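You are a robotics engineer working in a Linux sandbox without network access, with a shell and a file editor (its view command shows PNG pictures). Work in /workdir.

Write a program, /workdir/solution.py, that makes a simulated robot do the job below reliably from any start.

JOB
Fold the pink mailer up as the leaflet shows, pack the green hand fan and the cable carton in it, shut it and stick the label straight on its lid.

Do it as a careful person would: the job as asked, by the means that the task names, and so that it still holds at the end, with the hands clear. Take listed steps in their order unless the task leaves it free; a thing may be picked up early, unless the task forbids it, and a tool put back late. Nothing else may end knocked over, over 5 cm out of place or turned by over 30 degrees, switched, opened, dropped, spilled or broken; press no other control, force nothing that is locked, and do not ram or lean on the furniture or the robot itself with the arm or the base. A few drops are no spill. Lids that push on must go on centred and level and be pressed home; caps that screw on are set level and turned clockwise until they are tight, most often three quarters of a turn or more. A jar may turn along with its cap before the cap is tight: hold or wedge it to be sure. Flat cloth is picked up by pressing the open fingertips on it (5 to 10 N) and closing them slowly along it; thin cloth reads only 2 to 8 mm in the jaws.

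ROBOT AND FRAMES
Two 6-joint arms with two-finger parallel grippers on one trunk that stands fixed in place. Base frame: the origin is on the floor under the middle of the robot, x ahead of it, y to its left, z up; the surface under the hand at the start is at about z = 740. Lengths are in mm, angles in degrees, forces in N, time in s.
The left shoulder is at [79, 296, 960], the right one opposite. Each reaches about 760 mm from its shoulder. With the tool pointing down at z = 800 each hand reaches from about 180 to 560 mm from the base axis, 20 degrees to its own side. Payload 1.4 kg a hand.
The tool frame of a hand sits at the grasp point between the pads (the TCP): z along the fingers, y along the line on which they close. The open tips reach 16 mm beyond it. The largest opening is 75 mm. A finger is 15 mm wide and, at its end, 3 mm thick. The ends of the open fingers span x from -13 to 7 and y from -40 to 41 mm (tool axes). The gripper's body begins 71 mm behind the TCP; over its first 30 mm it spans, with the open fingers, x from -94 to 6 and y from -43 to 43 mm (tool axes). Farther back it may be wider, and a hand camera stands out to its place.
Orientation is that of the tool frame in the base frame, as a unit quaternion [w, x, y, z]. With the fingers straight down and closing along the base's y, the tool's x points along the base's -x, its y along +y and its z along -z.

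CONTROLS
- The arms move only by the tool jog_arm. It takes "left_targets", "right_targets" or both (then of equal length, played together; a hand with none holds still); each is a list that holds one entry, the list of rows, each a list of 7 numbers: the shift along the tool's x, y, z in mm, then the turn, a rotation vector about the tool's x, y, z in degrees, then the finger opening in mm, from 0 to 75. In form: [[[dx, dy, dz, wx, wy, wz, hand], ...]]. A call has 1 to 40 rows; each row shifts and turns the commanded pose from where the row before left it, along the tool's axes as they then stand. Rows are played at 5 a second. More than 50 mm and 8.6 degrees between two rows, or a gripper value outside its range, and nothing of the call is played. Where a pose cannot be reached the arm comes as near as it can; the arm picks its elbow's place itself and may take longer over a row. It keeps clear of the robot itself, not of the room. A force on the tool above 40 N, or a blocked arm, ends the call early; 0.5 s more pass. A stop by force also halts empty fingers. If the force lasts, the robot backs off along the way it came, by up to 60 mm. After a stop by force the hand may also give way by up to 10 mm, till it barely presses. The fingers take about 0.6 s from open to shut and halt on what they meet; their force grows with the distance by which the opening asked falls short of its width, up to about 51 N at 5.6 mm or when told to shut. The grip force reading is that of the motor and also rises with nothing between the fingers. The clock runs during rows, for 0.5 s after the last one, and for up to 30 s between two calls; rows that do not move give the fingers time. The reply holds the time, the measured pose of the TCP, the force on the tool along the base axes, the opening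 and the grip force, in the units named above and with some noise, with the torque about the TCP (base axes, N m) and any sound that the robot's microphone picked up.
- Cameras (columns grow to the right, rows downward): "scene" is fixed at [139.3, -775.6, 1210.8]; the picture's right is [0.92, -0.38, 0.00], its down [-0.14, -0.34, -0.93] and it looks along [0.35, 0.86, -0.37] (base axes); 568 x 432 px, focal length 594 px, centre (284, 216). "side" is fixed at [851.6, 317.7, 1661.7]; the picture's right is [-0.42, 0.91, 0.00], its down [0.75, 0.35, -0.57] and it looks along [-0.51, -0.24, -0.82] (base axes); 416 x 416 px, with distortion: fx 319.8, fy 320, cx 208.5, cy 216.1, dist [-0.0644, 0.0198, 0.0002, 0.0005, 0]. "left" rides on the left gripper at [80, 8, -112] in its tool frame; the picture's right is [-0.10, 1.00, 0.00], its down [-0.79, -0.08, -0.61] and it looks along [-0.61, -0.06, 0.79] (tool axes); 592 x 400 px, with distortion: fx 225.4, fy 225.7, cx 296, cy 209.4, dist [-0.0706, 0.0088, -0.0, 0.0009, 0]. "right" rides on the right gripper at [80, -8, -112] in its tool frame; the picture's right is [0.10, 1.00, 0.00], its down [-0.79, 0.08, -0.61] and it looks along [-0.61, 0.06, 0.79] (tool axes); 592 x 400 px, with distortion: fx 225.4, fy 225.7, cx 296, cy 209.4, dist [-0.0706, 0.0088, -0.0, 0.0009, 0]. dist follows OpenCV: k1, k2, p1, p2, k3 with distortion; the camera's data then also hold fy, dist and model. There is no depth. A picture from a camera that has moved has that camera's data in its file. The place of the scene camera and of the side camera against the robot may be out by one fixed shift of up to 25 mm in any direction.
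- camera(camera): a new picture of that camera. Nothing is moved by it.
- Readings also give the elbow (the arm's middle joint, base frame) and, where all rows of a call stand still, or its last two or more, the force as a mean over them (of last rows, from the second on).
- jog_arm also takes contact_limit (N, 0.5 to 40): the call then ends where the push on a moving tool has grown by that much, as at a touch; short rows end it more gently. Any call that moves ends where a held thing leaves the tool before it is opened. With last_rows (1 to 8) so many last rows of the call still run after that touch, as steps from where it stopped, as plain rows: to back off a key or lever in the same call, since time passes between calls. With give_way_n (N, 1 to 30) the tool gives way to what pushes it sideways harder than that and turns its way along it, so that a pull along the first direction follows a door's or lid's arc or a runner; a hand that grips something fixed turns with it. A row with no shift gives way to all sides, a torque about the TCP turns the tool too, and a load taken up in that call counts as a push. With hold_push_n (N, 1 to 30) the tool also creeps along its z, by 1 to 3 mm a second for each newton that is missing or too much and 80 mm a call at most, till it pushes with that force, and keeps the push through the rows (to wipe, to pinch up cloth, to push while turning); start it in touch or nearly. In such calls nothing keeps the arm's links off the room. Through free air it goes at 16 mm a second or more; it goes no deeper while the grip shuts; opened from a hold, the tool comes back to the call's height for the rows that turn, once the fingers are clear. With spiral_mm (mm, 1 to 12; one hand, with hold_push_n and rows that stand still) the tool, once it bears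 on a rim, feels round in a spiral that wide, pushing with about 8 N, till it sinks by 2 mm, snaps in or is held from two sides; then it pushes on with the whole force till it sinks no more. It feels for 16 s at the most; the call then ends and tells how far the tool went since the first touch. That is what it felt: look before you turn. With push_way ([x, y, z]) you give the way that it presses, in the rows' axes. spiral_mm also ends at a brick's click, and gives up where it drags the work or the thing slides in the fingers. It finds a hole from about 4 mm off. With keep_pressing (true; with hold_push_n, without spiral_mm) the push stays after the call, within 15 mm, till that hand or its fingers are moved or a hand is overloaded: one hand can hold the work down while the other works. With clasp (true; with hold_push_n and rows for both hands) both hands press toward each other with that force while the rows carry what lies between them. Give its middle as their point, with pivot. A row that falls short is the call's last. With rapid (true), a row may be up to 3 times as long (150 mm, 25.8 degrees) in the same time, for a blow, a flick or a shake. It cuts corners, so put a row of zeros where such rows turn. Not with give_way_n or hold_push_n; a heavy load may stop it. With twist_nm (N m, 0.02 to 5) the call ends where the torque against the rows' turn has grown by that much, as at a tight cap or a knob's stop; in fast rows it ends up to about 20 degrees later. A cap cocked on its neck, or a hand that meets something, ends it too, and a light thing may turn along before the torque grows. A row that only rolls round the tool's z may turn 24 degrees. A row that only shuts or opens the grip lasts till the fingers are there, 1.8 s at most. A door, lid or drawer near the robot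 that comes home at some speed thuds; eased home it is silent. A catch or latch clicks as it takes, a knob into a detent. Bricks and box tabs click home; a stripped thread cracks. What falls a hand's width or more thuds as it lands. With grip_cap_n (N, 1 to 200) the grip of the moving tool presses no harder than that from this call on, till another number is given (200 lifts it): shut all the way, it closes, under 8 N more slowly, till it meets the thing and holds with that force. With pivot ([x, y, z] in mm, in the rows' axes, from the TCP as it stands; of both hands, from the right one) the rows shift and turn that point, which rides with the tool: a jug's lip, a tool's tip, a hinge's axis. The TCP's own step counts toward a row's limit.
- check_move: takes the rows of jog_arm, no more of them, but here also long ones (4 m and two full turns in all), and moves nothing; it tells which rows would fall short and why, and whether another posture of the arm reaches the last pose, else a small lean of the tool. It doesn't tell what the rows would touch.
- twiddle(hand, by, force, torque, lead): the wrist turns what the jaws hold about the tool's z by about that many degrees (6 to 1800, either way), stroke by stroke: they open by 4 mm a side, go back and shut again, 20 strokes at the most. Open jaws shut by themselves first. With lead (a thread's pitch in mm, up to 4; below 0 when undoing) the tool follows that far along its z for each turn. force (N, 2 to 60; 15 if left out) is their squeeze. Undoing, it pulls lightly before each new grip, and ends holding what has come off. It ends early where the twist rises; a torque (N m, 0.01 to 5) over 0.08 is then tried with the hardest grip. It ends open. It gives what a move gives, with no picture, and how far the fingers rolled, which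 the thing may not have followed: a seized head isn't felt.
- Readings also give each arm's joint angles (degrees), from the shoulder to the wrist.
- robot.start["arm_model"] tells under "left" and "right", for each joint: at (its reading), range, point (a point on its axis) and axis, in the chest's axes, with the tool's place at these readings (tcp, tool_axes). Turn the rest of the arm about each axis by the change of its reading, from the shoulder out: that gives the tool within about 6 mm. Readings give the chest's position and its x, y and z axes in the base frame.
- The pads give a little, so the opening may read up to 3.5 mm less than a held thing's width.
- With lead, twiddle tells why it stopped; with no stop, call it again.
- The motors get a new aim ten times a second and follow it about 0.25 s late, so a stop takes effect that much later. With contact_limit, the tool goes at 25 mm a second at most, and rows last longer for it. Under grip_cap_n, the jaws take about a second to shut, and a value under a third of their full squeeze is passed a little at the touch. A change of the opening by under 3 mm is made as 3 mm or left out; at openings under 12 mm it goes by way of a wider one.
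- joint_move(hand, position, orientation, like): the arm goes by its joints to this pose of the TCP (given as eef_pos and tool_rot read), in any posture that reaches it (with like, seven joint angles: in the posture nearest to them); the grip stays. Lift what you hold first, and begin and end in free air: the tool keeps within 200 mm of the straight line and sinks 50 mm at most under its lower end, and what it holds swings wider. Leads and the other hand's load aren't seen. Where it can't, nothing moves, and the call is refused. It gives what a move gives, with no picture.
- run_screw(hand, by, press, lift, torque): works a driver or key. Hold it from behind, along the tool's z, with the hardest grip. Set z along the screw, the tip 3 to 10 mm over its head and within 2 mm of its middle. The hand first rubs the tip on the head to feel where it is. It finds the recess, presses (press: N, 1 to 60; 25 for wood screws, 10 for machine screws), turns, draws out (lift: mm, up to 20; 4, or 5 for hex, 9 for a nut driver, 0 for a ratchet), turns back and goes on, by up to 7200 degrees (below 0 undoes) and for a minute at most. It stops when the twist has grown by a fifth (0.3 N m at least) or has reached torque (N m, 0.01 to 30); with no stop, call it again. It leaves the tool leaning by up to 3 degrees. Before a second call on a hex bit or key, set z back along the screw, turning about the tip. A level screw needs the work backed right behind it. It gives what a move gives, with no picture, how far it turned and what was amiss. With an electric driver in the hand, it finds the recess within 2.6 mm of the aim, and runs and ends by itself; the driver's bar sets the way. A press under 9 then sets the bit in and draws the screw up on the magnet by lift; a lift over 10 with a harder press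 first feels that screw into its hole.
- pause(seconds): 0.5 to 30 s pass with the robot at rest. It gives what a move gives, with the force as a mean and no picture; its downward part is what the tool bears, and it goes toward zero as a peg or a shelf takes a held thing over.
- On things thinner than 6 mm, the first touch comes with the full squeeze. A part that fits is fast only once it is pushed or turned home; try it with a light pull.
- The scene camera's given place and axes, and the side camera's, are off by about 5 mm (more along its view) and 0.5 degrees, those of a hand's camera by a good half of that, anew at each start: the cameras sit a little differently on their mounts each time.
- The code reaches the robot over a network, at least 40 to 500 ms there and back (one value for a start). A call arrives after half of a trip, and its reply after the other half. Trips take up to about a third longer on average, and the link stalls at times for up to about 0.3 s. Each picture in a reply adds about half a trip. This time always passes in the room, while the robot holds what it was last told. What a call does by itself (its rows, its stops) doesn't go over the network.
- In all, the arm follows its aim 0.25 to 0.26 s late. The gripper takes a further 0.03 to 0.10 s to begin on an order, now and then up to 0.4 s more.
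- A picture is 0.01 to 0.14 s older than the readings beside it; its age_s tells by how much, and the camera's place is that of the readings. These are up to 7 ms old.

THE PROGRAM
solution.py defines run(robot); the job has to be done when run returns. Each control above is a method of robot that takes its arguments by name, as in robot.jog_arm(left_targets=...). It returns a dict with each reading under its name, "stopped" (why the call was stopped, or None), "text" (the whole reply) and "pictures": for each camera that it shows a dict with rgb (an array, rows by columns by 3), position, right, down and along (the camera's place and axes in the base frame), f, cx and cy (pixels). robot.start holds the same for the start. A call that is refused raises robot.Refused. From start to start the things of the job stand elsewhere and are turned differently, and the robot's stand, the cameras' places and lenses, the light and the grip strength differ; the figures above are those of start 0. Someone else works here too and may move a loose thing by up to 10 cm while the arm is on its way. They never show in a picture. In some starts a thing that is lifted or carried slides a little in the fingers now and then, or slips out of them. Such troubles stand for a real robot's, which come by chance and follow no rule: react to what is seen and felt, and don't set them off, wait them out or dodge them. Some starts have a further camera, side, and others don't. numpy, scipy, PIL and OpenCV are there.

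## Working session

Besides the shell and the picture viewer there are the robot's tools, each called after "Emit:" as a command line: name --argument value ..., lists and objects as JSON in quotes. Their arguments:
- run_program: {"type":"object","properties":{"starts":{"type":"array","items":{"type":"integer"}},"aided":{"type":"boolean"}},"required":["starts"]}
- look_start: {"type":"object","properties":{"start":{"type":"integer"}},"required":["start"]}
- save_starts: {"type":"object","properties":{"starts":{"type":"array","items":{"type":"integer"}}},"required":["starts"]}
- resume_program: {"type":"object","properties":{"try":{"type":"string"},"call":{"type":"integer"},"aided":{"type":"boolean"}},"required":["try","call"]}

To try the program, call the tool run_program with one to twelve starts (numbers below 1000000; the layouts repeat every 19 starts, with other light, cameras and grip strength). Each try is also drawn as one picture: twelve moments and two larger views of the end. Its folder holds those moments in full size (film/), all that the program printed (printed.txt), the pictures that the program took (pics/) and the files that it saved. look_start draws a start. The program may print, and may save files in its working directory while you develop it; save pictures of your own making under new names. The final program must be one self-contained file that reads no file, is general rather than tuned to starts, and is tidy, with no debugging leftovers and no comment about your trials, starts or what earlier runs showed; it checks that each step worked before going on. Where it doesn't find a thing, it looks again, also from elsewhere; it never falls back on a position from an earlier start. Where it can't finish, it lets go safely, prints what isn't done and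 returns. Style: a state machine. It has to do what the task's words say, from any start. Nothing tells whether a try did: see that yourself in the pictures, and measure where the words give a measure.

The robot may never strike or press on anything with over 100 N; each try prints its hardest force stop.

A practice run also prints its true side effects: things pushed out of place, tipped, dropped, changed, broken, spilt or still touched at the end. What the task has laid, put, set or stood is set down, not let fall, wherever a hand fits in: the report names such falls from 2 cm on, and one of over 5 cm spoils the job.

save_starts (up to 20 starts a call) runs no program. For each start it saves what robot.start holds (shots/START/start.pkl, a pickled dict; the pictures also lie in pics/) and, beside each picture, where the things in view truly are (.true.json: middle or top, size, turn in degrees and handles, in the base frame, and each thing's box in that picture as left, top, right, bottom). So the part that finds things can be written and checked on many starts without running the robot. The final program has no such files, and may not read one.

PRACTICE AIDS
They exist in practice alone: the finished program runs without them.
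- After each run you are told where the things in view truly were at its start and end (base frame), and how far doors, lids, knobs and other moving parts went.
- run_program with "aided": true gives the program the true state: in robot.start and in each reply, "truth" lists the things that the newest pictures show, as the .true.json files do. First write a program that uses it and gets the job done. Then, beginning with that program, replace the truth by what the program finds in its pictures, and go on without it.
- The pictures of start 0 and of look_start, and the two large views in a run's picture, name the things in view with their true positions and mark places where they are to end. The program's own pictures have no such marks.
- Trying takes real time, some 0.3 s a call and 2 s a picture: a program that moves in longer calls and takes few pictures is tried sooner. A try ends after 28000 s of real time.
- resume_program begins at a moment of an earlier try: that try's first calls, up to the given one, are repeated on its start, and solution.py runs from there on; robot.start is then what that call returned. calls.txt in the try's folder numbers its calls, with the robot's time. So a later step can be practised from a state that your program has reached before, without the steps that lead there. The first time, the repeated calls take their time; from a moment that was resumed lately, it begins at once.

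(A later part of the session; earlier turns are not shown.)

```bash
cd /workdir; cat p/i_bench.py; cat p/k_run.py
```

```text
# ---------------------------------------------------------------- what all the steps share

def sided(hand, w):
    return w if hand == 'left' else w.mirrored()


class Bench:
    """The robot at its table: what it knows of the things there, and its common moves."""

    def __init__(self, robot):
        self.robot = robot
        self.tracker = Tracker(robot.start)
        self.arms = Arms(robot, self.tracker)
        self.fixed = [name for name in robot.start['pictures'] if name not in HANDS]
        self.holding = dict.fromkeys(HANDS)
        self.things = {}
        self.feeder = None

    @property
    def box(self):
        return self.tracker.box()

    def angle(self, hinge):
        return self.tracker.angles()[hinge]

    def surroundings(self, but=None):
        feeder = [block(EYE, (150, -700, TABLE), (1000, 700, TABLE + 80)) if self.feeder is None else block(self.feeder, *FEEDER)]
        return FURNITURE + feeder + [b for name, T in self.things.items() if name != but for b in GOODS[name].blocks(T)]

    def obstacles(self):
        return self.surroundings() + mailer_blocks(self.box, self.tracker.angles())

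    def ease(self, hand, ways, blocks):
        """The least room, in degrees to a joint's end or in mm to the blocks, along ways in the room."""
        Q = np.array([ik(hand, w.pose) for w in ways])
        room = joint_margin(Q).min()
        if room < 0:
            return room - 100
        gaps = clearances(*arm_balls(hand, Q, max(w.grip for w in ways)), blocks)
        gaps[:, 0] += 20
        gaps[:, 1:len(FURNITURE)] -= 12
        return min(room, gaps.min())

    # ------------------------------------------------------------ looking

    def view(self, name):
        return View(name, self.robot.camera(camera=name)['pictures'][name], self.arms.reply)

    def views(self, hand):
        """Pictures of the fixed cameras, of the other hand if it is free, and last of this one."""
        return [self.view(name) for name in self.fixed + [OTHER[hand]] * (self.holding[OTHER[hand]] is None) + [hand]]

    def agrees(self, views):
        agreeing, due = sum(self.tracker.update(view) for view in views)
        return agreeing > max(.6 * due, 20)

    def look(self, hand, views=None):
        """Measure the mailer against a hand; raises Trouble if it is no longer where it was."""
        before = self.box
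        self.tracker.drift()
        if not self.agrees(views or [self.view(hand)]):
            self.find_mailer(views or self.views(hand), 120)
        if distance(before, self.box) > 16 or abs(yaw_of(inv(before) @ self.box)) > 8:
            raise Trouble('the mailer has moved')

    def find_mailer(self, views, reach):
        place = self.tracker.search(views, reach)
        if norm((place - self.tracker.x[Tracker.BOX]) * [1, 1, 3]) > 10:
            self.tracker.place(place, 8)
        return self.agrees(views)

    def check(self, hand, expected):
        """Measure the folds that a hand has worked on; expected holds the angles that they should have now."""
        views, before = self.views(hand), self.tracker.angles()
        for hinge, angle in expected.items():
            self.tracker.expect(hinge, angle)
        trial = copy.deepcopy(self.tracker)
        trial.drift()
        for view in views:
            trial.update(view)
        for hinge, angle in expected.items():
            self.tracker.expect(hinge, trial.scan(views, hinge, min(before[hinge], angle) - 9, max(before[hinge], angle) + 16))
        self.look(hand, views)

    def require(self, hinge, least):
        if self.angle(hinge) < least:
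            raise Trouble(f'the {hinge} fold stands at {self.angle(hinge):.0f} degrees')

    def locate(self, name, views=()):
        """Find the label or one of the goods, from more and more places."""
        hand = 'right' if name == 'label' else 'left'
        views = list(views) or self.views(hand)
        for w in [None] + LOOKOUTS:
            if w:
                self.arms.travel(hand, sided(hand, w), self.obstacles())
                views = views[-3:] + [self.view(hand)]
            found = find_label(self.tracker, views) if name == 'label' else find_goods(self.tracker, views, name)
            if found is not None:
                return found
        raise Trouble(f'the {name} is not to be seen')

    # ------------------------------------------------------------ moving about the mailer

    def placed(self, hand, w):
        """A way of the left hand in the mailer's frame, as it is for this hand in the room."""
        return sided(hand, w).moved(self.box)

    def goto(self, hand, w):
        self.arms.travel(hand, self.placed(hand, w), self.obstacles())

    def approach(self, hand, w):
        self.goto(hand, w)
        self.look(hand)

    def do(self, hand, ways, step=12., **options):
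        self.arms.follow({hand: [self.placed(hand, w) for w in ways]}, step, **options)

    def steer(self, hand, ways):
        """Go through ways one by one, each led by as much as the loaded arm has lagged before."""
        lead = np.zeros(3)
        for w in ways:
            w = self.placed(hand, w)
            self.arms.follow({hand: [w.moved(shift(*lead))]}, 8)
            lag = apply(w.pose, TIP) - apply(self.arms.where(hand), TIP)
            lead = np.clip(lead + .7 * lag, -25, 25)
        return lead

    def hold(self, hand, w):
        """Press the mailer down; a way with open fingers first shuts them on a wall."""
        if self.holding[hand] is w:
            return
        self.let_go(hand)
        self.approach(hand, Way(shift(z=62 if w.grip else 25) @ w.pose, w.grip))
        self.holding[hand] = w
        if w.grip:
            self.do(hand, [Way(shift(z=50) @ w.pose, w.grip), Way(w.pose, w.grip)] + [Way(w.pose)] * 7 + [w.gripping(0)], 10, grip_cap_n=30)
            if self.arms.width(hand) < 1:
                raise Trouble(f'the {hand} hand has missed the wall')
        else:
            self.do(hand, [Way(shift(z=-1) @ w.pose), w], 10)

    def let_go(self, hand):
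        held, self.holding[hand] = self.holding[hand], None
        if held is not None:
            here = Way(self.arms.where(hand))
            wide = here.gripping(max(held.grip - 4, 0))
            ways = [here, wide, wide, wide, wide.moved(shift(z=65))] if held.grip else [here, here.moved(shift(z=30))]
            self.arms.follow({hand: ways}, grip_cap_n=200)

    def step_aside(self, *hands):
        for hand in hands:
            self.let_go(hand)
        for hand in hands:
            self.goto(hand, ASIDE)

    def bring(self, goal, slack=9.):
        """Have the mailer lie at this pose."""
        for _ in range(4):
            off = inv(goal) @ self.box
            if max(abs(off[0, 3]), abs(off[1, 3]) / 2, 2 * abs(yaw_of(off))) < slack:
                return
            self.drag(goal)
        raise Trouble('the mailer will not slide into place')

    def edge_spots(self, hand):
        """Where a fingertip can press sideways against the mailer."""
        if f'{hand} outer' in self.tracker.locked:
            return [(0, 115), (30, 115), (-30, 115)]
        poses = panel_poses(EYE, self.tracker.angles())
        return [(X, Y) for panel, spots in EDGE_SPOTS.items() for X, Y in spots
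                if apply(poses[f'{hand} {panel}'], (X, Y * SIDE[hand], 0))[2] < 7]

    def drag(self, goal):
        """Slide the mailer toward a pose, clamped between two fingertips that face each other."""
        def best(hand, spot):
            options = [sided(hand, at_edge(spot, camera, 3.5)) for camera in (180, 205, 230, 255, 155)]
            path = [blend(self.box, goal, t) for t in np.linspace(0, 1, 5)]
            return max(((min(15, self.ease(hand, [w.moved(T) for T in path], self.surroundings())), w) for w in options),
                       key=lambda option: option[0])

        pairs = [(best('left', a), best('right', b)) for a in self.edge_spots('left') for b in self.edge_spots('right') if a[0] == b[0]]
        print('ease', [[round(e) for e, _ in p] for p in pairs])  # dev
        if not pairs:
            raise Trouble('the mailer offers no edges to slide it by')
        fingers = {h: w for h, (_, w) in zip(HANDS, max(pairs, key=lambda pair: min(pair[0][0], pair[1][0])))}

        def off(hand, out, up):
            return Way(self.box @ shift(0, out * SIDE[hand], up) @ fingers[hand].pose)

        for hand in HANDS:
            self.let_go(hand)
        for hand in HANDS:
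            self.arms.travel(hand, off(hand, 10, 30), self.obstacles())
            self.look(hand)
        path = [blend(self.box, goal, t) for t in np.linspace(0, 1, 7)]
        self.arms.follow({h: [off(h, 9, 8), off(h, 8, -3), w.moved(path[0])] for h, w in fingers.items()}, 8)
        self.arms.follow({h: [w.moved(T) for T in path] for h, w in fingers.items()}, 12)
        self.tracker.place((*goal[:2, 3], yaw_of(goal)), 7)
        lead = dict.fromkeys(HANDS, np.zeros(3))
        for _ in range(4):
            lags = [(goal @ w.pose - self.arms.where(h))[:2, 3] for h, w in fingers.items()]
            lags = [np.array([lag[0], np.mean(lags, 0)[1], 0]) for lag in lags]
            if max(map(norm, lags)) < 4:
                break
            lead = {h: lead[h] + lag for h, lag in zip(HANDS, lags)}
            self.arms.follow({h: [w.moved(shift(*lead[h]) @ goal)] for h, w in fingers.items()}, 6)
        here = {h: Way(self.arms.where(h)) for h in HANDS}
        self.arms.follow({h: [w.moved(shift(0, 8 * SIDE[h], up)) for up in (0, 35)] for h, w in here.items()})
        self.find_mailer(self.views('left'), 40)


STATES = ('survey', 'clear_table', 'lift_wing', 'raise_front_wall', 'raise_back_wall', 'crease_back_wall', 'crease_front_wall',
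          'fold_right_ears', 'right_walls', 'roll_right_side', 'flatten_wing', 'fold_left_ears', 'roll_left_side', 'pack',
          'fold_wings', 'bend_tuck', 'shut_lid', 'peel_label', 'stick_label', 'press_label')
TRIES = 4


def work(job, state):
    """Run the states; one that meets trouble is tried again. Returns the state at which the work has ended."""
    failures = Counter()
    while state != 'done' and failures[state] < TRIES:
        try:
            state = getattr(job, state)()
        except (Trouble, job.robot.Refused) as trouble:
            print(f'{state}: {trouble}')
            failures[state] += 1
            try:
                job.recover()
            except (Trouble, job.robot.Refused) as trouble:
                print(f'while recovering: {trouble}')
    return state


def run(robot):
    state = work(Job(robot), STATES[0])
    if state == 'done':
        print('The mailer is folded, packed, shut and labelled.')
    else:
        print('Not done:', ', '.join(name.replace('_', ' ') for name in STATES[STATES.index(state):]))
```

```bash
cd /workdir; cat p/f_ways.py; cat p/e_arms.py; cat p/b_mailer.py
```

```text
# ---------------------------------------------------------------- ways of the left hand in the mailer's frame

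FINGER_CORNERS = np.array([(x, y, z) for z in np.arange(16, -20, -3.)
                           for x in (7, np.interp(z, [-20, 16], [-38, -8]))
                           for y in (0, np.interp(z, [-20, 16], [7.3, 3]))])


def along(x, table):
    """Interpolate the other columns of a table by its first."""
    table = np.array(table, float)
    return [np.interp(x, table[:, 0], column) for column in table.T[1:]]


def against(panel, angles, spot, R, grip=0., finger=-1, force=0., within=False):
    """A finger that touches the outer face of a panel, or the inner, its tip near a spot of the flat outline."""
    T = panel_poses(EYE, angles)[panel]
    if within:
        T = T @ shift(z=CARD) @ np.diag([1., 1, -1, 1])
    point, inward = apply(T, [*spot, 0]), T[:3, 2]
    fingers = [finger] if grip else [1, -1]
    corners = np.vstack([(FINGER_CORNERS + [0, grip / 2, 0]) * [1, s, 1] for s in fingers])
    flat = apply(inv(T) @ way(point, R, grip, pad(grip, finger)).pose, corners)
    touching = inside(PANELS[panel].outline, flat[:, :2]) | (corners[:, 2] == TIP[2])
    return way(point - inward * flat[touching, 2].max(), R, grip, pad(grip, finger), inward * force)


def pinching(panel, angles, spot, tail, grip=0.):
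    """Fingers about a panel, with the tool's tail toward an azimuth in the panel's plane."""
    z, y = -np.array([cosd(tail), sind(tail), 0]), np.array([0, 0, -1.])
    return Way(panel_poses(EYE, angles)[panel] @ pose(np.c_[np.cross(y, z), y, z], (*spot, CARD / 2)), grip)


class Edge(NamedTuple):
    """A panel's cut edge, by which a pad can lift it about a hinge."""
    panel: str
    hinge: str
    spot: tuple
    push: float
    top: float
    enough: float
    slant: float

    def way(self, rise, push=0., away=0., depth=0.):
        """The pad at the edge, so far along its arc, pushing toward the hinge and bearing the fold."""
        fold = PANELS[self.hinge]
        arm = [*self.spot, -1] - fold.hinge
        R = rot('x', np.degrees(rise / arm[1]))
        lift = np.interp(rise, [0, 2.7, 14], [-3, 0, 1.6 * (push > 0)])
        return way(fold.hinge + R @ arm + [0, away, 0], rot('y', -self.slant) @ lean(90, 12, 180), 50,
                   pad(50, 1) - [0, 0, depth], R @ [0, -push, lift])


WING_EDGE = Edge('wing', 'left wing', (208, 168), 11, 63, 15, 5)
FLAP_EDGE = Edge('inner', 'left top', (0, 267), 8, 80, 12, 0)
HOLD_LID = way((195, 85, CARD), lean(165, 15, 180), force=(0, -4, -20))
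HOLD_FRONT = way((-85, 40, CARD), lean(180, 4, 90), force=(.5, 0, -14))
HOLD_BASE = way((-15, 30, CARD), lean(150, 12, 110), force=(0, 0, -20))
HOLD_FLAP = way((0, 177, CARD), lean(100, 28, 175), force=(0, 0, -20))


EDGE_SPOTS = {'inner': [(0, 267), (30, 270), (-30, 270)], 'front ear': [(-92, 167)], 'back ear': [(92, 167)]}


def at_edge(spot, camera, push=0.):
    """Shut fingertips on the table that press sideways against the mailer's left edge, or the foot of its wall."""
    R = lean(90, 3 if spot[1] > 150 else 30, camera)
    corners = np.array([(x, y, TIP[2]) for x in (-8, 7) for y in (-3, 3)])
    return way((*spot, -1), R, 0, corners[(corners @ R[1]).argmin()], (0, -push, 0))


def under_lid(angle, out=0.):
    """Shut fingers under the lid's left corner; they slide toward the back wall as it goes over."""
    R = lean(*along(angle, [(15, 102, 62, 180), (40, 104, 62, 180), (70, 92, 58, 180), (100, 88, 48, 180),
                            (135, 70, 18, 110)]))
    spot = along(angle, [(20, 247, 86), (45, 236, 86), (60, 236, 86), (115, 195, 65), (135, 150, 50)])
    return against('lid', {**FLAT, 'back': angle}, spot, R).moved(shift(y=out))


def on_back_wall(angle, force):
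    w = against('back', {**FLAT, 'back': angle}, (126, 45), lean(60, 12, 105))
    return w._replace(force=rot('y', 18) @ [0, 0, -force])


def wing_pinch(front=0., back=0., grip=0., swivel=0.):
    """The wing swivels in a light grip while the lid swings up, with the front wall flat on the table."""
    tail = np.interp(.7 * front + back, [0, 40, 60, 80], [97 + swivel, 95 + swivel / 3, 85, 70])
    tipped = inv(panel_poses(EYE, {**FLAT, 'front': front})['front'])
    return pinching('left wing', {**FLAT, 'back': back, 'left wing': 45}, (205, 153), tail, grip).moved(tipped)


def under_wing(Y, z, swivel=0.):
    return way((205, Y, z), wing_pinch(swivel=swivel).pose[:3, :3], 40, pad(40, 1))


def on_front_wall(angle, force=0., Y=-50.):
    """The outer pad reaches a little past the front wall's top edge."""
    tilt, grip = along(angle, [(30, 10, 50), (100, 18, 30)])
    slope = max(angle, 90 - tilt)
    edge = apply(panel_poses(EYE, {**FLAT, 'front': angle})['front'], (-136.5, Y, 0))
    push = np.clip(angle + 10, 55, 160)
    return way(edge + [11 * cosd(slope), 0, -11 * sind(slope)], lean(180, tilt, 90), grip, pad(grip, -1),
               (force * sind(push), 0, force * cosd(push)))


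EAR_LEANS = {'front': [(-20, 108, 34, 226), (60, 120, 42, 230), (120, 115, 44, 228), (165, 100, 46, 212)],
             'back': [(0, 60, 28, 186), (30, 85, 41, 195), (60, 115, 48, 210), (90, 145, 48, 212),
                      (120, 178, 44, 210), (165, 185, 44, 205)]}


def on_ear(wall, wall_angle, angle):
    """Shut fingertips low on the ear, where they hardly bear on its wall."""
    ear = f'left {wall} ear'
    return against(ear, {**FLAT, wall: wall_angle, ear: angle}, (79 if wall == 'back' else -79, 157),
                   lean(*along(angle, EAR_LEANS[wall])))


def on_wing(angle):
    return against('left wing', {**FLAT, 'back': 89, 'left wing': angle}, (205, 156), lean(150, 40, 210), within=True)


def astride(inner, z, outer, tilt=0, back=31, down=0.):
    """Fingers at the left side, leaning back from the lid: Y and height of the inner pad's end, Y of the outer one's."""
    grip = float(np.clip((outer - inner) / cosd(tilt), 0, 75))
    return way((-8, inner, z), rot('y', -back) @ lean(90, tilt, 180), grip, pad(grip, -1), (0, 0, -down))


HOLD_SIDE = way((-25, 158, CARD), lean(105, 30, 185), force=(0, 0, -18))
HOLD_WALL = way((-2, 110, 34), rot('y', -32) @ lean(90, 0, 180), 40, force=(0, 0, -11))
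ASIDE = way((0, 200, 120), lean(90, 20, 180))
ON_TOP = way((-4, 110, 79), lean(170, 8, 90))
AT_FOOT = astride(105, 18, 115)


FLAP_UP = [astride(Y, z, 0, *tilts) for Y, z, *tilts in (
    (286, 5, 45, 10), (262, 5, 45, 10), (250, 18, 46, 10), (242, 45, 48, 12), (212, 88, 48, 20), (175, 115, 42),
    (133, 127, 28), (100, 124, 18), (76, 114, 16))]
FLAP_OVER = [astride(76, 114, Y, 16) for Y in (95, 115, 135, 148)] + [
    astride(Y, z, outer, tilt, down=2) for Y, z, outer, tilt in ((60, 104, 133, 14), (51, 90, 124, 10), (48, 77, 121, 5))]
FLAP_IN = [astride(Y, z, outer, down=down) for Y, z, outer, down in (
    (49, 62, 120, 2.5), (55, 48, 119, 2.5), (65, 36, 119, 2.5), (78, 30, 118, 2), (88, 19, 118, 1))]

HOLD_RIM = way((-10, 107.5, 79), lean(95, 38, 185), force=(0, -2.5, -19))
HOLD_CORNER = way((-60, 72, 46), lean(90, 16, 90), 34, force=(3, 0, -16))
WING_LEANS = [(-12, 85, 35, 240), (20, 90, 42, 240), (55, 100, 45, 240), (90, 115, 45, 240), (120, 130, 45, 240),
              (150, 145, 45, 240), (176, 155, 47, 235)]


def behind_wing(angle, force=0.):
    angles = {**FLAT, 'back': 88, 'lid': -4 * (angle > 100), 'left wing': angle}
    return against('left wing', angles, (205, 155), lean(*along(angle, WING_LEANS)), force=force)


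def tuck_pinch(tuck, grip=0.):
    return pinching('tuck', {**FLAT, 'back': 88, 'tuck': tuck}, (308, 20), 25, grip)


def at_corner(lid, tuck, reach, back, slack=0.):
    """Jaws astride the tuck's fold: the near fingertip on the tuck, so far from the fold, the far one on the lid."""
    poses = panel_poses(EYE, {**FLAT, 'back': 90, 'lid': lid, 'tuck': tuck})
    R = rot('y', -back) @ lean(90, 10, 90)
    near = apply(poses['tuck'], (256.5 + reach, 10, -1))
    face = (apply(poses['lid'], np.linspace((258, 10, 0), (160, 10, 0), 99)) - near) @ R
    grip = min(75, face[face[:, 2] <= 0, 1].max(initial=0) + slack) if slack < 75 else 75
    on_tuck = np.interp(tuck, [38, 78], [0, 200 if slack else 150]) / reach
    on_lid = (200 - on_tuck * (reach + 120 * cosd(tuck))) / 85 * (not slack)
    return way(near, R, grip, pad(grip, -1), on_tuck * poses['tuck'][:3, 2] + on_lid * poses['lid'][:3, 2])


def on_lid(lid, back, force):
    """The far fingertip alone."""
    return against('lid', {**FLAT, 'back': 90, 'lid': lid}, (224, 10), rot('y', -back) @ lean(90, 10, 90), 75, 1, force)


TUCK_OVER = [at_corner(*key, 99) for key in ((-2, 30, 58, 18), (0, 42, 58, 18), (5, 56, 58, 18), (7, 72, 56, 18), (7, 88, 53, 16),
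                                             (6, 103, 49, 12), (6, 116, 45, 10))]
LID_DOWN = [at_corner(*key) for key in ((10, 114, 44, 10), (20, 113, 43, 12), (30, 113, 42, 15), (39, 114, 41, 19), (47, 115, 41, 23),
                                        (54, 115, 40, 26), (60, 115, 39, 27), (65, 114, 38, 28))]
LID_HOME = [on_lid(*key) for key in ((66, 24, 3), (72, 24, 3), (82, 24, 4), (90, 24, 5), (91, 24, 10))]

OUTER_WAYS = [FLAP_EDGE.way(0, 0, 10), *FLAP_UP[:4], on_ear('back', 86, -27).moved(shift(0, 25, 15)),
              *(on_ear('back', 86, angle) for angle in (-27, 0, 30))]
RIGHT_SIDE_WAYS = [*OUTER_WAYS, under_lid(66, 105)]
LOW_WAYS = [*OUTER_WAYS, WING_EDGE.way(0, 0, 10), under_wing(186, 3), under_lid(18, 105),
            on_ear('front', 86, -19).moved(shift(0, 25, 10)), on_ear('front', 86, 30), at_edge((0, 280), 180)]

# Ways in the room from which the left hand's camera sees the table, and the mailer closely.
LOOKOUTS = [way((400, 310, 930), lean(180, 22, 180), 75), way((500, 200, 900), lean(170, 40, 170), 75),
            way((330, 400, 920), lean(200, 10, 240), 75), way((300, 200, 930), lean(90, 15, 130), 75)]
CLOSE_LOOKS = [way((340, 150, 865), lean(90, 40, 180), 75), way((370, 175, 850), lean(0, 5, 100), 75),
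               way((310, 125, 850), lean(90, 10, 140), 75)]

# ---------------------------------------------------------------- motion

class Arms:
    """Moves the hands through true poses, by way of the tracker's model of the arms' errors."""

    def __init__(self, robot, tracker):
        self.robot, self.tracker = robot, tracker
        self.reply = robot.start
        self.aim = {h: read_pose(self.reply, h) for h in HANDS}
        self.grip = {h: float(np.clip(self.reply[h + '_width'], 0, 75)) for h in HANDS}
        self.load = dict.fromkeys(HANDS, NO_LOAD)
        self.clicks = 0

    def reading(self, hand):
        return read_pose(self.reply, hand)

    def where(self, hand):
        return self.tracker.true_pose(hand, self.reading(hand))

    def width(self, hand):
        return self.reply[hand + '_width']

    def balls(self, hand):
        return arm_balls(hand, ik(hand, self.where(hand)), self.grip[hand], self.load[hand])

    def aim_for(self, hand, w):
        """The command that gives the way's pose, led beyond it so that the soft joints exert its force."""
        T = self.tracker.command(hand, w.pose)
        if not w.force.any():
            return T
        q = ik(hand, T)
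        point = apply(T @ inv(w.pose), w.point)
        torque = np.array([axis @ np.cross(point - origin, w.force) for origin, axis, _ in chain(hand, q)])
        return fk(hand, q + np.degrees(torque / 1000 / JOINT_STIFFNESS))

    def rows(self, aims, step=15., turn=5.):
        """Rows of at most so much that lead one hand or both through lists of (aim, opening)."""
        aims = {h: [(self.aim[h], 0)] + aims[h] for h in aims}
        rows = {h: [] for h in aims}
        for legs in zip(*[zip(a, a[1:]) for a in aims.values()]):
            moves = [inv(A) @ B for (A, _), (B, _) in legs]
            n = int(max(max(norm(D[:3, 3]) / step, norm(to_rotvec(D[:3, :3])) / turn) for D in moves)) + 1
            for hand, ((A, _), (B, grip)) in zip(aims, legs):
                rows[hand] += [(blend(A, B, (i + 1) / n), grip) for i in range(n)]
        return rows

    def follow(self, ways, step=15., turn=5., **options):
        """Straight moves through the ways of one hand or both."""
        self.play(self.rows({h: [(self.aim_for(h, w), w.grip) for w in ways[h]] for h in ways}, step, turn), **options)

    def travel(self, hand, w, blocks, step=40.):
        """Go to a way on a path that keeps clear of the blocks and of the other arm."""
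        other = self.balls(OTHER[hand])
        widest = max(w.grip, self.grip[hand])

        def gaps(Q):
            return clearances(*arm_balls(hand, Q, widest, self.load[hand]), blocks, other)

        start, goal = ik(hand, self.tracker.true_pose(hand, self.aim[hand])), ik(hand, w.pose)
        if joint_margin(goal) < 0:
            raise Trouble(f'the {hand} arm cannot reach that far')
        if gaps(goal)[0, -1] < 0:
            raise Trouble(f'the {OTHER[hand]} arm is in the way')
        path = [ik(hand, self.tracker.command(hand, fk(hand, q))) for q in find_path(hand, start, goal, gaps)]
        rows = []
        for a, b in zip(path, path[1:]):
            fine = [fk(hand, q) for q in np.linspace(a, b, 11)]
            moves = [inv(A) @ B for A, B in zip(fine, fine[1:])]
            n = int(10 * max(max(norm(D[:3, 3]) / step, norm(to_rotvec(D[:3, :3])) * 5 / step) for D in moves)) + 1
            rows += [(fk(hand, q), w.grip) for q in [*np.linspace(a, b, n + 1)[1:], b]]
        self.play({hand: rows})

    def play(self, rows, **options):
        """Send (aim, opening) rows; raises Trouble if the robot ends them early."""
        for hand in rows:
            if min(joint_margin(ik(hand, T)) for T, _ in rows[hand]) < -2:
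                raise Trouble(f'the {hand} arm cannot make that move')
        done = 0
        while done < max(map(len, rows.values())):
            targets = {}
            for hand in rows:
                steps = []
                for T, grip in rows[hand][done:done + 40]:
                    D = inv(self.aim[hand]) @ T
                    steps.append([*map(float, D[:3, 3]), *map(float, to_rotvec(D[:3, :3])), float(grip)])
                    self.aim[hand], self.grip[hand] = T, grip
                targets[hand + '_targets'] = [steps]
            self.reply = self.robot.jog_arm(**targets, **options)
            self.clicks += self.reply['text'].count('click')
            stop = self.reply['stopped'] or 'out of reach' * ('out of reach' in self.reply['text'])
            if not stop:
                done += 40
                continue
            meant, self.aim = self.aim, {h: self.reading(h) for h in HANDS}
            slip = re.search(r'row (\d+) .*held thing left', stop)
            if not slip or any(len(self.load[h]) for h in rows):
                raise Trouble(f'the move was stopped: {stop}')
            done += int(slip[1])
            self.play(self.rows({h: [rows[h][done - 1] if h in rows else (meant[h], self.grip[h])] for h in HANDS}))

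# ---------------------------------------------------------------- the mailer

CARD = 3.


class Panel(NamedTuple):
    """A flat part of the blank; a positive angle folds it up about its hinge."""
    parent: str
    hinge: np.ndarray
    axis: np.ndarray
    outline: np.ndarray
    folds: tuple


def make_panels():
    panels = {}

    def add(name, parent, hinge, axis, outline, folds):
        panels[name] = Panel(parent, np.array([*hinge, CARD / 2]), np.array([*axis, 0.]),
                             np.array(outline, float), folds)

    def both(half):
        return half + [(x, -y) for x, y in half[::-1]]

    add('base', '', (0, 0), (0, 1), both([(-61.5, 113.3), (61.5, 113.3)]), (0, 1, 2, 3))
    add('front', 'base', (-61.5, 0), (0, 1),
        both([(-126, 4), (-130, 9), (-136.5, 10.7), (-136.5, 110), (-61.5, 110)]), (3, 4, 5))
    add('back', 'base', (61.5, 0), (0, -1), both([(61.5, 110), (136.5, 110)]), (0, 1, 2, 3))
    add('lid', 'back', (136.5, 0), (0, -1), both([(136.5, 102), (256.5, 102)]), (0, 1, 2, 3))
    add('tuck', 'lid', (256.5, 0), (0, -1),
        both([(256.5, 97.6), (305, 97.6), (314, 95.8), (320, 91.5), (324, 85.5), (325.8, 77)]), (11,))
    ear = [(64.3, 110), (64.3, 164), (67, 167), (118.5, 167), (132, 143), (134.5, 110)]
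    wing = [(139, 102), (139.5, 112), (143, 122), (154.6, 139.3), (174.3, 156.7), (191, 168),
            (228.5, 168), (250, 102)]
    outer = [(-63.2, 113.3), (-63.2, 188.3), (63.2, 188.3), (63.2, 113.3)]
    top = [(-59.3, 188.3), (-59.3, 195.3), (59.3, 195.3), (59.3, 188.3)]
    inner = [(-59.2, 195.3), (-56.4, 267), (-44, 267), (-42, 270), (-22, 270), (-20, 267),
             (20, 267), (22, 270), (42, 270), (44, 267), (56.4, 267), (59.2, 195.3)]
    for hand, s in SIDE.items():
        for name, parent, outline, folds in (
                ('front ear', 'front', [(-x, y) for x, y in ear], (5,)),
                ('back ear', 'back', ear, (5,)),
                ('wing', 'lid', wing, (7,)),
                ('outer', 'base', outer, (1, 3)),
                ('top', f'{hand} outer', top, (1, 3)),
                ('inner', f'{hand} top', inner, (11,))):
            add(f'{hand} {name}', parent, (0, s * outline[0][1]), (s, 0),
                [(x, s * y) for x, y in outline], folds)
    return panels


PANELS = make_panels()
HINGES = list(PANELS)[1:]
FLAT = dict.fromkeys(HINGES, 0.)
ROLLED = {'outer': 90, 'top': 86, 'inner': 94, 'front ear': 90, 'back ear': 90}
OPEN_BOX = {**FLAT, 'front': 88, 'back': 88, **{f'{hand} {panel}': angle for hand in HANDS for panel, angle in ROLLED.items()}}


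def panel_poses(base, angles):
    """Pose of every panel's flat coordinates."""
    poses = {'base': base}
    for name in HINGES:
        panel = PANELS[name]
        R = from_rotvec(panel.axis * angles[name])
        poses[name] = poses[panel.parent] @ pose(R, panel.hinge - R @ panel.hinge)
    return poses


def lineage(name):
    """The hinges between a panel and the base."""
    return [] if name == 'base' else [name] + lineage(PANELS[name].parent)
```

```bash
cd /workdir; cat p/c1_track.py; cat p/x_dev.py; cat tmp/e1.py
```

```text
# ---------------------------------------------------------------- tracking

def outline_samples():
    """Points along every panel's outline: place, outward normal, panel number, whether on a fold."""
    samples = []
    for number, (name, panel) in enumerate(PANELS.items()):
        edges = np.roll(panel.outline, -1, 0) - panel.outline
        sense = np.sign((panel.outline[:, 0] * edges[:, 1] - panel.outline[:, 1] * edges[:, 0]).sum())
        for k, (corner, edge) in enumerate(zip(panel.outline, edges)):
            length = norm(edge)
            if length > 6 and not (name.endswith('inner') and k in (3, 7)):
                normal = [*unit([edge[1], -edge[0]]) * sense, 0]
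                samples += [([*corner + t * edge, CARD / 2], normal, number, k in panel.folds)
                            for t in np.linspace(3 / length, 1 - 3 / length, max(1, int(length / 4.5)))]
    return [np.array(column) for column in zip(*samples)]


def dense(outline, z):
    """A polygon with corners every 25 mm, so that it can bend in a picture."""
    sides = [np.linspace(a, b, int(norm(b - a) / 25) + 1, endpoint=False) for a, b in zip(outline, np.roll(outline, -1, 0))]
    return np.insert(np.vstack(sides), 2, z, 1)


EDGE_POINTS, EDGE_NORMALS, EDGE_PANELS, EDGE_IS_FOLD = outline_samples()
PANEL_SHAPES = [dense(panel.outline, CARD / 2) for panel in PANELS.values()]
MOVED_BY = {hinge: np.array([hinge in lineage(name) for name in PANELS]) for hinge in HINGES}
FINGER_OUTLINE = np.array([[-45.1, 0, -41.2], [-10.3, 0, 10.1], [6.8, 0, 13.2], [6.8, 2.25, 13.2],
                           [7.2, 6.65, -13.7], [7.8, 23.1, -55]])


def finger_samples(width):
    """Points and tangents on the fingers' outline as the hand camera sees it."""
    points, tangents = [], []
    for s in (1, -1):
        for k, parts in ((0, np.linspace(.35, .9, 6 * (width > 20))), (2, [.5, .5]),
                         (3, np.linspace(.12, .85, 7)), (4, np.linspace(.08, .85, 12))):
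            edge = FINGER_OUTLINE[k + 1] - FINGER_OUTLINE[k]
            points += [(FINGER_OUTLINE[k] + t * edge + [0, width / 2, 0]) * [1, s, 1] for t in parts]
            tangents += [unit(edge) * [s, 1, s]] * len(parts)
    return np.array(points), np.array(tangents)


def twist(A, B):
    D = B @ inv(A)
    return np.r_[cv2.Rodrigues(D[:3, :3])[0].ravel(), D[:3, 3]]


def wrenches(pic, camera, points, normals):
    """How a twist of the points moves their pixels along the normals."""
    pixels = project(pic, apply(inv(camera), points))
    g = np.stack([((project(pic, apply(inv(camera), points + .1 * e)) - pixels) * normals).sum(1) / .1
                  for e in np.eye(3)], 1)
    return np.c_[np.cross(points, g), g]


def mailer_mask(pic, camera, poses):
    to_camera = inv(camera)
    return silhouette(pic, [apply(to_camera @ T, shape) for T, shape in zip(poses.values(), PANEL_SHAPES)])


def hidden(eye, points, poses):
    """Which points lie behind a panel."""
    behind = np.zeros(len(points), bool)
    for name, T in poses.items():
        a, b = apply(inv(T), eye), apply(inv(T), points)
        t = (a[2] - CARD / 2) / (a[2] - b[:, 2] + 1e-9)
        crossing = (t > 0) & ((1 - t) * norm(b - a) > 4)
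        behind[crossing] |= inside(PANELS[name].outline, (a + t[:, None] * (b - a))[crossing, :2])
    return behind


def mailer_edges(view, camera, poses, radius):
    """The edges of the pink faces that should show: their samples, points, normals and misses; and how many were due."""
    T = np.array(list(poses.values()))[EDGE_PANELS]
    points = np.einsum('nij,nj->ni', T[:, :3, :3], EDGE_POINTS) + T[:, :3, 3]
    outward, up = np.einsum('nij,nj->ni', T[:, :3, :3], EDGE_NORMALS), T[:, :3, 2]
    sight = unit(camera[:3, 3] - points)
    facing = (sight * up).sum(1)
    points += up * np.sign(facing)[:, None] * CARD / 2
    seen, R = apply(inv(camera), points), camera[:3, :3]
    pixels, normals = image_normals(view.pic, seen, np.cross(outward, up) @ R, outward @ R)
    shown = (seen[:, 2] > 20) & (np.abs(facing) > .12) & (at_pixels(view.dim, pixels - 4 * normals, 1) < .5)
    shown[shown] = ~hidden(camera[:3, 3], (points - 2 * outward)[shown], poses)
    cut_width = CARD * (sight * outward).sum(1) * view.pic['f'] / norm(seen) * ~EDGE_IS_FOLD
    beyond = pixels + normals * (3 + np.maximum(cut_width, 0))[:, None]
    outermost = at_pixels(mailer_mask(view.pic, camera, poses), beyond, 1) < .5
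    due = shown & outermost & (at_pixels(view.dim, beyond + normals, 1) < .5)
    found, fall = edge_search(view.pinkness, pixels, normals, radius)
    before, after = (at_pixels(view.redness, found + d * normals) for d in (-2.5, 2))
    clear = (at_pixels(view.dim, found + 3.5 * normals, 1) < .5) & (after < .04)
    cut = (cut_width > 1.5) & (radius < 6) & (after < .75 * before)
    glare = (at_pixels(view.light, found - 2.5 * normals) > 210) & (before > 0) & (after < -.1)
    good = shown & (fall > 14) & ((before > .06) | glare) & np.where(outermost, clear, cut)
    misses = ((pixels - found) * normals).sum(1)
    agreeing = (due & good & (np.abs(misses) < 2.5)).sum()
    return good, points[good], normals[good], misses[good], (agreeing, due.sum())


def finger_edges(view, mount, radius):
    """Points, normals and misses of the fingers' outline, where it shows against the mailer."""
    points, tangents = finger_samples(view.width)
    pixels, normals = image_normals(view.pic, apply(inv(mount), points), tangents @ mount[:3, :3])
    found, fall = edge_search(-view.light, pixels, normals, min(radius, 8))
    good = (fall > 30) & (at_pixels(view.pinkness, found + 2.5 * normals) > 18)
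    return points[good], normals[good], ((pixels - found) * normals).sum(1)[good]


class Tracker:
    """A Kalman filter over the errors of the arms and the cameras, the mailer's pose and its folds."""
    ERRORS = {'left': slice(0, 21), 'right': slice(21, 42), 'scene': slice(42, 48), 'side': slice(48, 54)}
    BOX = slice(54, 57)
    FOLDS = slice(57, 57 + len(HINGES))

    def __init__(self, start):
        self.x = np.zeros(self.FOLDS.stop)
        spread = np.full(len(self.x), 1e-3)
        for name, part in self.ERRORS.items():
            if name in HANDS:
                self.x[part][17:] = .04, .1, .6, 1.05
                spread[part] = (1.5, 1.5, 1.5, 3, 3, 2.5,  # joint offsets
                                .25, .25, .25, 2, 2, 4,  # camera mount
                                8, 8, 4, .7, .7,  # shift and tilt of the arm's foot
                                .04, .06, .25, .3)  # sag per N m
            else:
                spread[part] = .5, .5, .5, 14, 14, 14
        self.P = np.diag(spread ** 2)
        self.locked = set()
        self.mounts = {h: inv(read_pose(start, h)) @ camera_pose(start['pictures'][h]) for h in HANDS}

    def index(self, hinge):
        return self.FOLDS.start + HINGES.index(hinge)

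    def loosen(self, i, spread, value):
        self.P[i, :] = self.P[:, i] = 0
        self.x[i], self.P[i, i] = value, spread ** 2

    def place(self, place, spread):
        for i, value in enumerate(place):
            self.loosen(self.BOX.start + i, spread / (4 if i == 2 else 1), value)

    def expect(self, hinge, angle, spread=6.):
        self.loosen(self.index(hinge), spread, angle)

    def doubt(self, hinge):
        return self.P[self.index(hinge), self.index(hinge)] ** .5

    def lock(self, angles):
        """These folds are now held fast by others."""
        for hinge, angle in angles.items():
            self.expect(hinge, angle, 1)
        self.locked |= set(angles)

    def drift(self):
        """The mailer may have slid a little, and what stands off the table may have given way."""
        spread = np.zeros(len(self.x))
        spread[self.BOX] = 2.5, 2.5, .8
        for name, T in panel_poses(EYE, self.angles()).items():
            if name != 'base' and name not in self.locked:
                spread[self.index(name)] = 1.2 if apply(T, dense(PANELS[name].outline, 0))[:, 2].max() > 8 else .15
        self.P += np.diag(spread ** 2)

    def box(self, x=None):
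        return on_table(*(self.x if x is None else x)[self.BOX])

    def angles(self, x=None):
        return dict(zip(HINGES, (self.x if x is None else x)[self.FOLDS]))

    def poses(self, x=None):
        return panel_poses(self.box(x), self.angles(x))

    @staticmethod
    def foot(hand, errors):
        R = from_rotvec([*errors[15:17], 0])
        return pose(R, shoulder(hand) - R @ shoulder(hand) + errors[12:15])

    def true_pose(self, hand, reading, x=None):
        errors = (self.x if x is None else x)[self.ERRORS[hand]]
        q = ik(hand, reading)
        return self.foot(hand, errors) @ fk(hand, q + errors[:6] + np.r_[0, errors[17:], 0] * gravity_torque(hand, q))

    def command(self, hand, T):
        """The reading at which the tool is truly at T."""
        errors = self.x[self.ERRORS[hand]]
        q = ik(hand, inv(self.foot(hand, errors)) @ T) - errors[:6]
        sag = np.r_[0, errors[17:], 0]
        return fk(hand, q - sag * gravity_torque(hand, q - sag * gravity_torque(hand, q)))

    def mount(self, hand, x):
        errors = x[self.ERRORS[hand]]
        return self.mounts[hand] @ pose(from_rotvec(errors[6:9]), errors[9:12])

    def camera(self, view, x=None, jitter=np.zeros(6)):
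        x = self.x if x is None else x
        if view.name in HANDS:
            T, mount = self.true_pose(view.name, view.reading, x), self.mount(view.name, x)
        else:
            T, mount, jitter = camera_pose(view.pic), EYE, jitter + x[self.ERRORS[view.name]]
        return pose(from_rotvec(jitter[:3]) @ T[:3, :3], T[:3, 3] + jitter[3:]) @ mount

    def from_above(self, views, image, height):
        """What the views together show of a level plane; image(view) is what each one shows."""
        maps, weights = zip(*(from_above(v.pic, self.camera(v), image(v), height) for v in views))
        return (np.array(maps) * weights).sum(0) / (np.sum(weights, 0) + .03)

    def scorer(self, views, thing, near):
        """A function that tells how well, in square mm or so, the masks that it is given cover the thing."""
        sights = [(v.pic, self.camera(v), v.evidence(thing)) for v in views]
        scales = [np.clip(norm(C[:3, 3] - near[:3, 3]) / pic['f'], .7, 1.5) ** 2 for pic, C, _ in sights]
        return lambda mask: sum(s * overlap(e, mask(pic, C)) for s, (pic, C, e) in zip(scales, sights))

    def cover(self, views):
        score = self.scorer(views, 'mailer', self.box())

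        def covered(x):
            poses = self.poses(x)
            return score(lambda pic, camera: mailer_mask(pic, camera, poses))
        return covered

    def scan(self, views, hinge, low, high):
        """Try a range of angles of a fold, in case it is far from where it was expected."""
        covered, i = self.cover(views), self.index(hinge)
        turns = [0, *np.arange(low, high, 3.) - self.x[i]]
        scores = [covered(self.x + turn * (np.arange(len(self.x)) == i)) - 20 * abs(turn) for turn in turns]
        self.x[i] += turns[np.argmax(scores)]
        return self.x[i]

    def search(self, views, reach):
        """The place where the mailer covers the most pink, so far around where it was."""
        covered = self.cover(views)

        def placed(place):
            return covered(np.r_[self.x[:self.BOX.start], place, self.x[self.FOLDS]])
        steps = np.arange(-reach, reach + 1, 40)
        seeds = sorted((self.x[self.BOX] + [x, y, 0] for x in steps for y in steps), key=placed)[-2:]
        return max((climb(placed, seed, (16, 16, 6), 4) for seed in seeds), key=lambda found: found[1])[0]

    def update(self, view, seed=None):
        """Fit the state to a picture's edges, if they agree; returns how many points do, and how many should."""
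        n = len(self.x)
        information = np.zeros((n + 6, n + 6))
        information[:n, :n] = np.linalg.inv(self.P)
        information[n:, n:] = np.diag(np.array([.12, .12, .12, .7, .7, .5]) ** -2)
        prior = np.r_[self.x, np.zeros(6)]
        z = prior if seed is None else np.r_[prior[:self.BOX.start], seed, prior[self.BOX.stop:]]

        def camera(z):
            return self.camera(view, z, z[n:])

        def twists(f, indices):
            J, T = np.zeros((6, n + 6)), f(z)
            for i in indices:
                J[:, i] = twist(T, f(z + .01 * (np.arange(n + 6) == i))) / .01
            return J

        own = np.arange(n)[self.ERRORS[view.name]]
        by_camera = twists(camera, np.r_[own, n:n + 6])
        for radius in (12, 8, 5, 3, 3):
            poses = self.poses(z)
            good, points, normals, misses, (agreeing, due) = mailer_edges(view, camera(z), poses, radius)
            W = wrenches(view.pic, camera(z), points, normals)
            J = W @ (twists(self.box, np.arange(n)[self.BOX]) - by_camera)
            for hinge in HINGES:
                axis = poses[hinge][:3, :3] @ PANELS[hinge].axis
                turn = np.radians(np.r_[axis, np.cross(apply(poses[hinge], PANELS[hinge].hinge), axis)])
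                J[:, self.index(hinge)] = W @ turn * MOVED_BY[hinge][EDGE_PANELS[good]]
            sigma = max(1., radius / 4) * (1 + EDGE_IS_FOLD[good])
            if view.name in HANDS:
                mount = self.mount(view.name, z)
                points, normals, off = finger_edges(view, mount, radius)
                by_mount = twists(lambda z: self.mount(view.name, z), own[6:12])
                J = np.r_[J, -wrenches(view.pic, mount, points, normals) @ by_mount]
                misses, sigma = np.r_[misses, off], np.r_[sigma, np.full(len(off), max(.6, radius / 4))]
            step = np.zeros(n + 6)
            for _ in range(4):
                weight = 1 / (sigma ** 2 + (misses + J @ step) ** 2)
                hessian = J.T @ (J * weight[:, None]) + information
                step = -np.linalg.solve(hessian, J.T @ (misses * weight) + information @ (z - prior))
            z = z + step
        if agreeing >= .6 * due:
            self.x, self.P = z[:n], np.linalg.inv(hessian)[:n, :n]
        return np.array([agreeing, due])

# ================================================================ development only
import pickle, glob, os, traceback, builtins, sys, time
np.set_printoptions(suppress=True, precision=1, linewidth=200)
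SHORT = {h: (h[0].upper() + {'front ear': 'fe', 'back ear': 'be'}.get(h.split(' ', 1)[1], h.split()[-1][:3]) if ' ' in h else h) for h in HINGES}
LONG = {v: k for k, v in SHORT.items()}
DRY = False; EXP = None; RESUME = False; STOP = None; GUARD = True; PEEK = True
OUT = []
def print(*a):
    line = ' '.join(map(str, a)); OUT.append(line)
    if DRY: builtins.print(line) if DRY > 1 or ':' in line else 0
    else: open('dev.txt', 'a').write(line + '\n')


def truth_of(reply):
    out = {}
    for t in reply.get('truth', []):
        n = t['name'].replace('pink mailer ', '')
        for a, b in ((' wall top', ' top'), (' lid wing', ' wing'), (' wall', ''), (' flap', ''), ('pink mailer', 'box'), ('green hand ', ''), ('cable ', '')):
            n = n.replace(a, b)
        out[n] = t
    return out


class Spy:
    def __init__(s, robot):
        s.robot, s.start, s.Refused, s.n, s.log, s.ang, s.seen, s.tbox, s.things, s.job, s.state = robot, robot.start, robot.Refused, 0, [], dict(FLAT), {}, None, {}, None, ''
        s.note(robot.start)

    def note(s, r):
        tr = truth_of(r); s.things.update(tr); s.seen.update({k: s.n for k in tr})
        s.ang = {k: tr[k]['now'] if k in tr and 'now' in tr[k] else s.ang[k] for k in HINGES}
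        if 'box' in tr: s.tbox = [*tr['box']['centre'], wrap(tr['box']['yaw'] + 90), tr['box']['tilt']]

    def fresh(s, k): return s.seen.get(k, -9) >= s.n - 4

    def thing(s, n):
        if n not in s.things: return ''
        t = s.things[n]; B = on_table(*np.array(s.tbox)[[0, 1, 3]]); return f"{n}{'' if s.fresh(n) else '?'}{apply(inv(B), t['centre']).round()} yaw{wrap(t['yaw'] - s.tbox[3]):.0f} tilt{t['tilt']}"

    def __getattr__(s, name):
        def call(**kw):
            r = getattr(s.robot, name)(**kw); s.n += 1; s.note(r); j = s.job
            ex = [x for x in r['text'].split('\n') if x and not x.startswith(('left_', 'right_', 'time', 'chest', 'stops so', 'left joints', 'right joints'))]
            if ex and name != 'camera': print('  NOTE', s.n, ex)
            f = sys._getframe(1); stack = []
            while f and f.f_code.co_name != 'work': stack.append(f.f_code.co_name); f = f.f_back
            if not DRY: s.log.append(dict(n=s.n, call=name, kw=kw, r=r, ang=s.ang, seen={k for k in s.seen if s.seen[k] == s.n}, tbox=s.tbox, x=j.tracker.x.copy(), P=j.tracker.P.copy() if name == 'camera' else None,
                              locked=set(j.tracker.locked), aim=dict(j.arms.aim), arms={k: v for k, v in j.arms.reply.items() if k != 'pictures'}, stack=stack[::-1], things=dict(s.things),
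                              job=freeze(copy.deepcopy({k: getattr(j, k) for k in ('holding', 'things', 'carried', 'packed', 'feeder', 'pinch')}))))
            return r
        return call


class Dev(Job):
    def report(s, tag, names=None):
        spy, A = s.robot, s.tracker.angles(); names = names or [k for k in HINGES if k not in s.tracker.locked and max(abs(spy.ang[k]), abs(A[k])) > 3]
        if spy.tbox is None: return print(f'#{spy.n} {tag}', s.tracker.x[Tracker.BOX], *[f'{SHORT[k]}={A[k]:.0f}' for k in names])
        tb = np.array(spy.tbox)[[0, 1, 3]]
        print(f'#{spy.n} {tag}', *[f"{SHORT[k]}={A[k]:.0f}/{spy.ang[k]:.0f}{'' if spy.fresh(k) else '?'}" for k in names], f"box{tb.round()} err{s.tracker.x[Tracker.BOX] - tb}" + (f' TILT{spy.tbox[4]}' if spy.tbox[4] > 1 else '') + '?' * (not spy.fresh('box')))

    def agrees(s, views):
        fits = [s.tracker.update(v) for v in views]; a, d = sum(fits)
        if any(x < .7 * y for x, y in fits) or a < 40: print('  weak', s.robot.n, *[f'{v.name[:2]}{x}/{y}' for v, (x, y) in zip(views, fits)])
        return a > max(.6 * d, 20)

    def check(s, hand, expected):
        s.robot.log and s.robot.log[-1].update(expected=expected)
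        try: super().check(hand, expected)
        finally:
            s.report('check', list(expected)); spy = s.robot
            for k in HINGES:
                if spy.tbox and spy.fresh(k) and k not in s.tracker.locked and abs(spy.ang[k] - s.angle(k)) > 8:
                    print(f'  VISION {SHORT[k]} {s.angle(k):.0f} is {spy.ang[k]:.0f}')
                    if GUARD: s.tracker.expect(k, spy.ang[k], 3)

    def put(s, T, height):
        name = s.carried[0]; super().put(T, height)
        if PEEK and not DRY: s.views('left'); print('  put', s.robot.thing(name), s.robot.things.get(name, {}).get('centre'))

    def recover(s):
        print('  at', s.robot.n, s.robot.log[-1]['stack'] if s.robot.log else '', 'w', s.arms.width('left'), s.arms.width('right'))
        if PEEK and not DRY: [s.view(c) for c in (*s.fixed, *HANDS)]
        s.report('trouble'); super().recover(); s.report('recovered')


def wrapped(name):
    def state(s):
        spy = s.robot; spy.state = name
        if not DRY:
            plain = lambda o: {k: ({a: b for a, b in v.items() if a != 'pictures'} if k == 'reply' else v) for k, v in o.__dict__.items() if k not in ('robot', 'tracker', 'arms')}
            d = dict(state=name, job=plain(s), tracker=plain(s.tracker), arms=plain(s.arms), spy={k: getattr(spy, k) for k in ('n', 'ang', 'tbox', 'things', 'seen')})
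            SNAPS[spy.n] = freeze(copy.deepcopy(d)); SNAPS[spy.n]['key'] = key_of(s.arms.reply)
        s.report(f'== {name} t={s.arms.reply["time_s"]:.0f}')
        if name == STOP: return 'done'
        return getattr(Job, name)(s)
    return state
for _name in STATES: setattr(Dev, _name, wrapped(_name))
SNAPS = {}
def key_of(r): return [*np.round(r['left_eef_pos'], 1), *np.round(r['right_eef_pos'], 1)]


TUPLES = {c.__name__: c for c in (Way, Block)}
def freeze(o):
    if type(o).__name__ in TUPLES: return {'__t': type(o).__name__, 'v': freeze(list(o))}
    if isinstance(o, dict): return {k: freeze(v) for k, v in o.items()}
    return type(o)(freeze(v) for v in o) if type(o) in (list, tuple) else o
def thaw(o):
    if isinstance(o, dict): return TUPLES[o['__t']](*thaw(o['v'])) if '__t' in o else {k: thaw(v) for k, v in o.items()}
    return type(o)(thaw(v) for v in o) if type(o) in (list, tuple) else o


def run(robot):
    spy = Spy(robot); state = STATES[0]
    if RESUME:
        r = robot.start; key = np.array([*r['left_eef_pos'], *r['right_eef_pos']] if 'left_eef_pos' in r else next(iter(r['pictures'].values()))['position'])
        cands = {f: pickle.load(open(f, 'rb')) for f in glob.glob('/workdir/tmp/snaps/*.pkl')}
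        f = min(cands, key=lambda f: norm(cands[f]['key'] - key) if len(cands[f]['key']) == len(key) else 1e9); print('from', f, round(norm(cands[f]['key'] - key), 2))
        d = thaw(cands[f]); state = d['state']; spy.origin = f.split('/')[-1][:-4]
        j = Dev.__new__(Dev); j.robot = spy; j.tracker = Tracker.__new__(Tracker); j.arms = Arms.__new__(Arms); j.arms.robot, j.arms.tracker = spy, j.tracker
        j.__dict__.update(d['job']); j.tracker.__dict__.update(d['tracker']); j.arms.__dict__.update(d['arms']); spy.__dict__.update(d['spy'])
        j.holding = {h: w and next(v for k, v in globals().items() if k.startswith('HOLD_') and norm(v.point - w.point) < 12) for h, w in j.holding.items()}
    else: j = Dev(spy)
    spy.job = j
    try: state = EXP(j) if EXP else work(j, state)
    except Exception: print('CRASH:', traceback.format_exc()[-900:])
    finally:
        j.report('end'); print(*[spy.thing(n) for n in ('fan', 'carton', 'label')])
        builtins.print(state, spy.state, f't={j.arms.reply["time_s"]:.0f}', sum(':' in l and 'NOTE' not in l for l in OUT), 'troubles')
        if not DRY: pickle.dump(spy.log, open('log.pkl', 'wb')); pickle.dump(SNAPS, open('snaps.pkl', 'wb'))
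    return j


def show(j, h, tag, hs=('out', 'top', 'inn', 'fe', 'be')):
    spy, r = j.robot, j.arms.reply; W = inv(j.box) @ j.arms.where(h); c = h[0].upper(); tb = spy.tbox
    print(f'{spy.n} {tag:8}', *[f"{k}={spy.ang[LONG.get(c + k) or LONG[k]]:.0f}" + '?' * (spy.seen[LONG.get(c + k) or LONG[k]] < spy.n) for k in hs], f"tip{apply(W, TIP).round().astype(int)} w{r[h + '_width']:.1f} F{np.round(r[h + '_ft_force']).astype(int)} box{tb[0]:.0f},{tb[1]:.0f},{tb[3]:.0f}", f'tilt{tb[4]}' * (tb[4] > 1), j.arms.clicks or '')
RESUME=True
def EXP(j):
    h='right'; j.look(h); hs=('out','top','inn','fe','be','front','back')
    j.do(h,FLAP_UP,10); j.do(h,FLAP_OVER,8); j.do(h,FLAP_IN,5); show(j,h,'in',hs)
    F=astride(105,18,115).moved(shift(x=10))
    j.do(h,[F.gripping(30)]+[F.gripping(0)]*6,grip_cap_n=40); show(j,h,'squeeze',hs)
    S=F.moved(shift(z=-5)); S=S._replace(point=apply(S.pose,(6,0,-65)))
    P=S.pushing(0,0,-26)
    j.do(h,[F.gripping(13)]*4+[S.gripping(13),P.gripping(13)]); show(j,h,'push',hs)
    for i in range(2):
        j.do(h,[P.gripping(0)]*7); show(j,h,'shut',hs); print(j.arms.reply[h+'_grasp_force'])
        j.do(h,[P.gripping(13)]*4); show(j,h,'slack',hs)
    j.do(h,[astride(95,16,125).moved(shift(x=8))]*2+[astride(95,98,125)],10,grip_cap_n=200); show(j,h,f'out',hs)
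```

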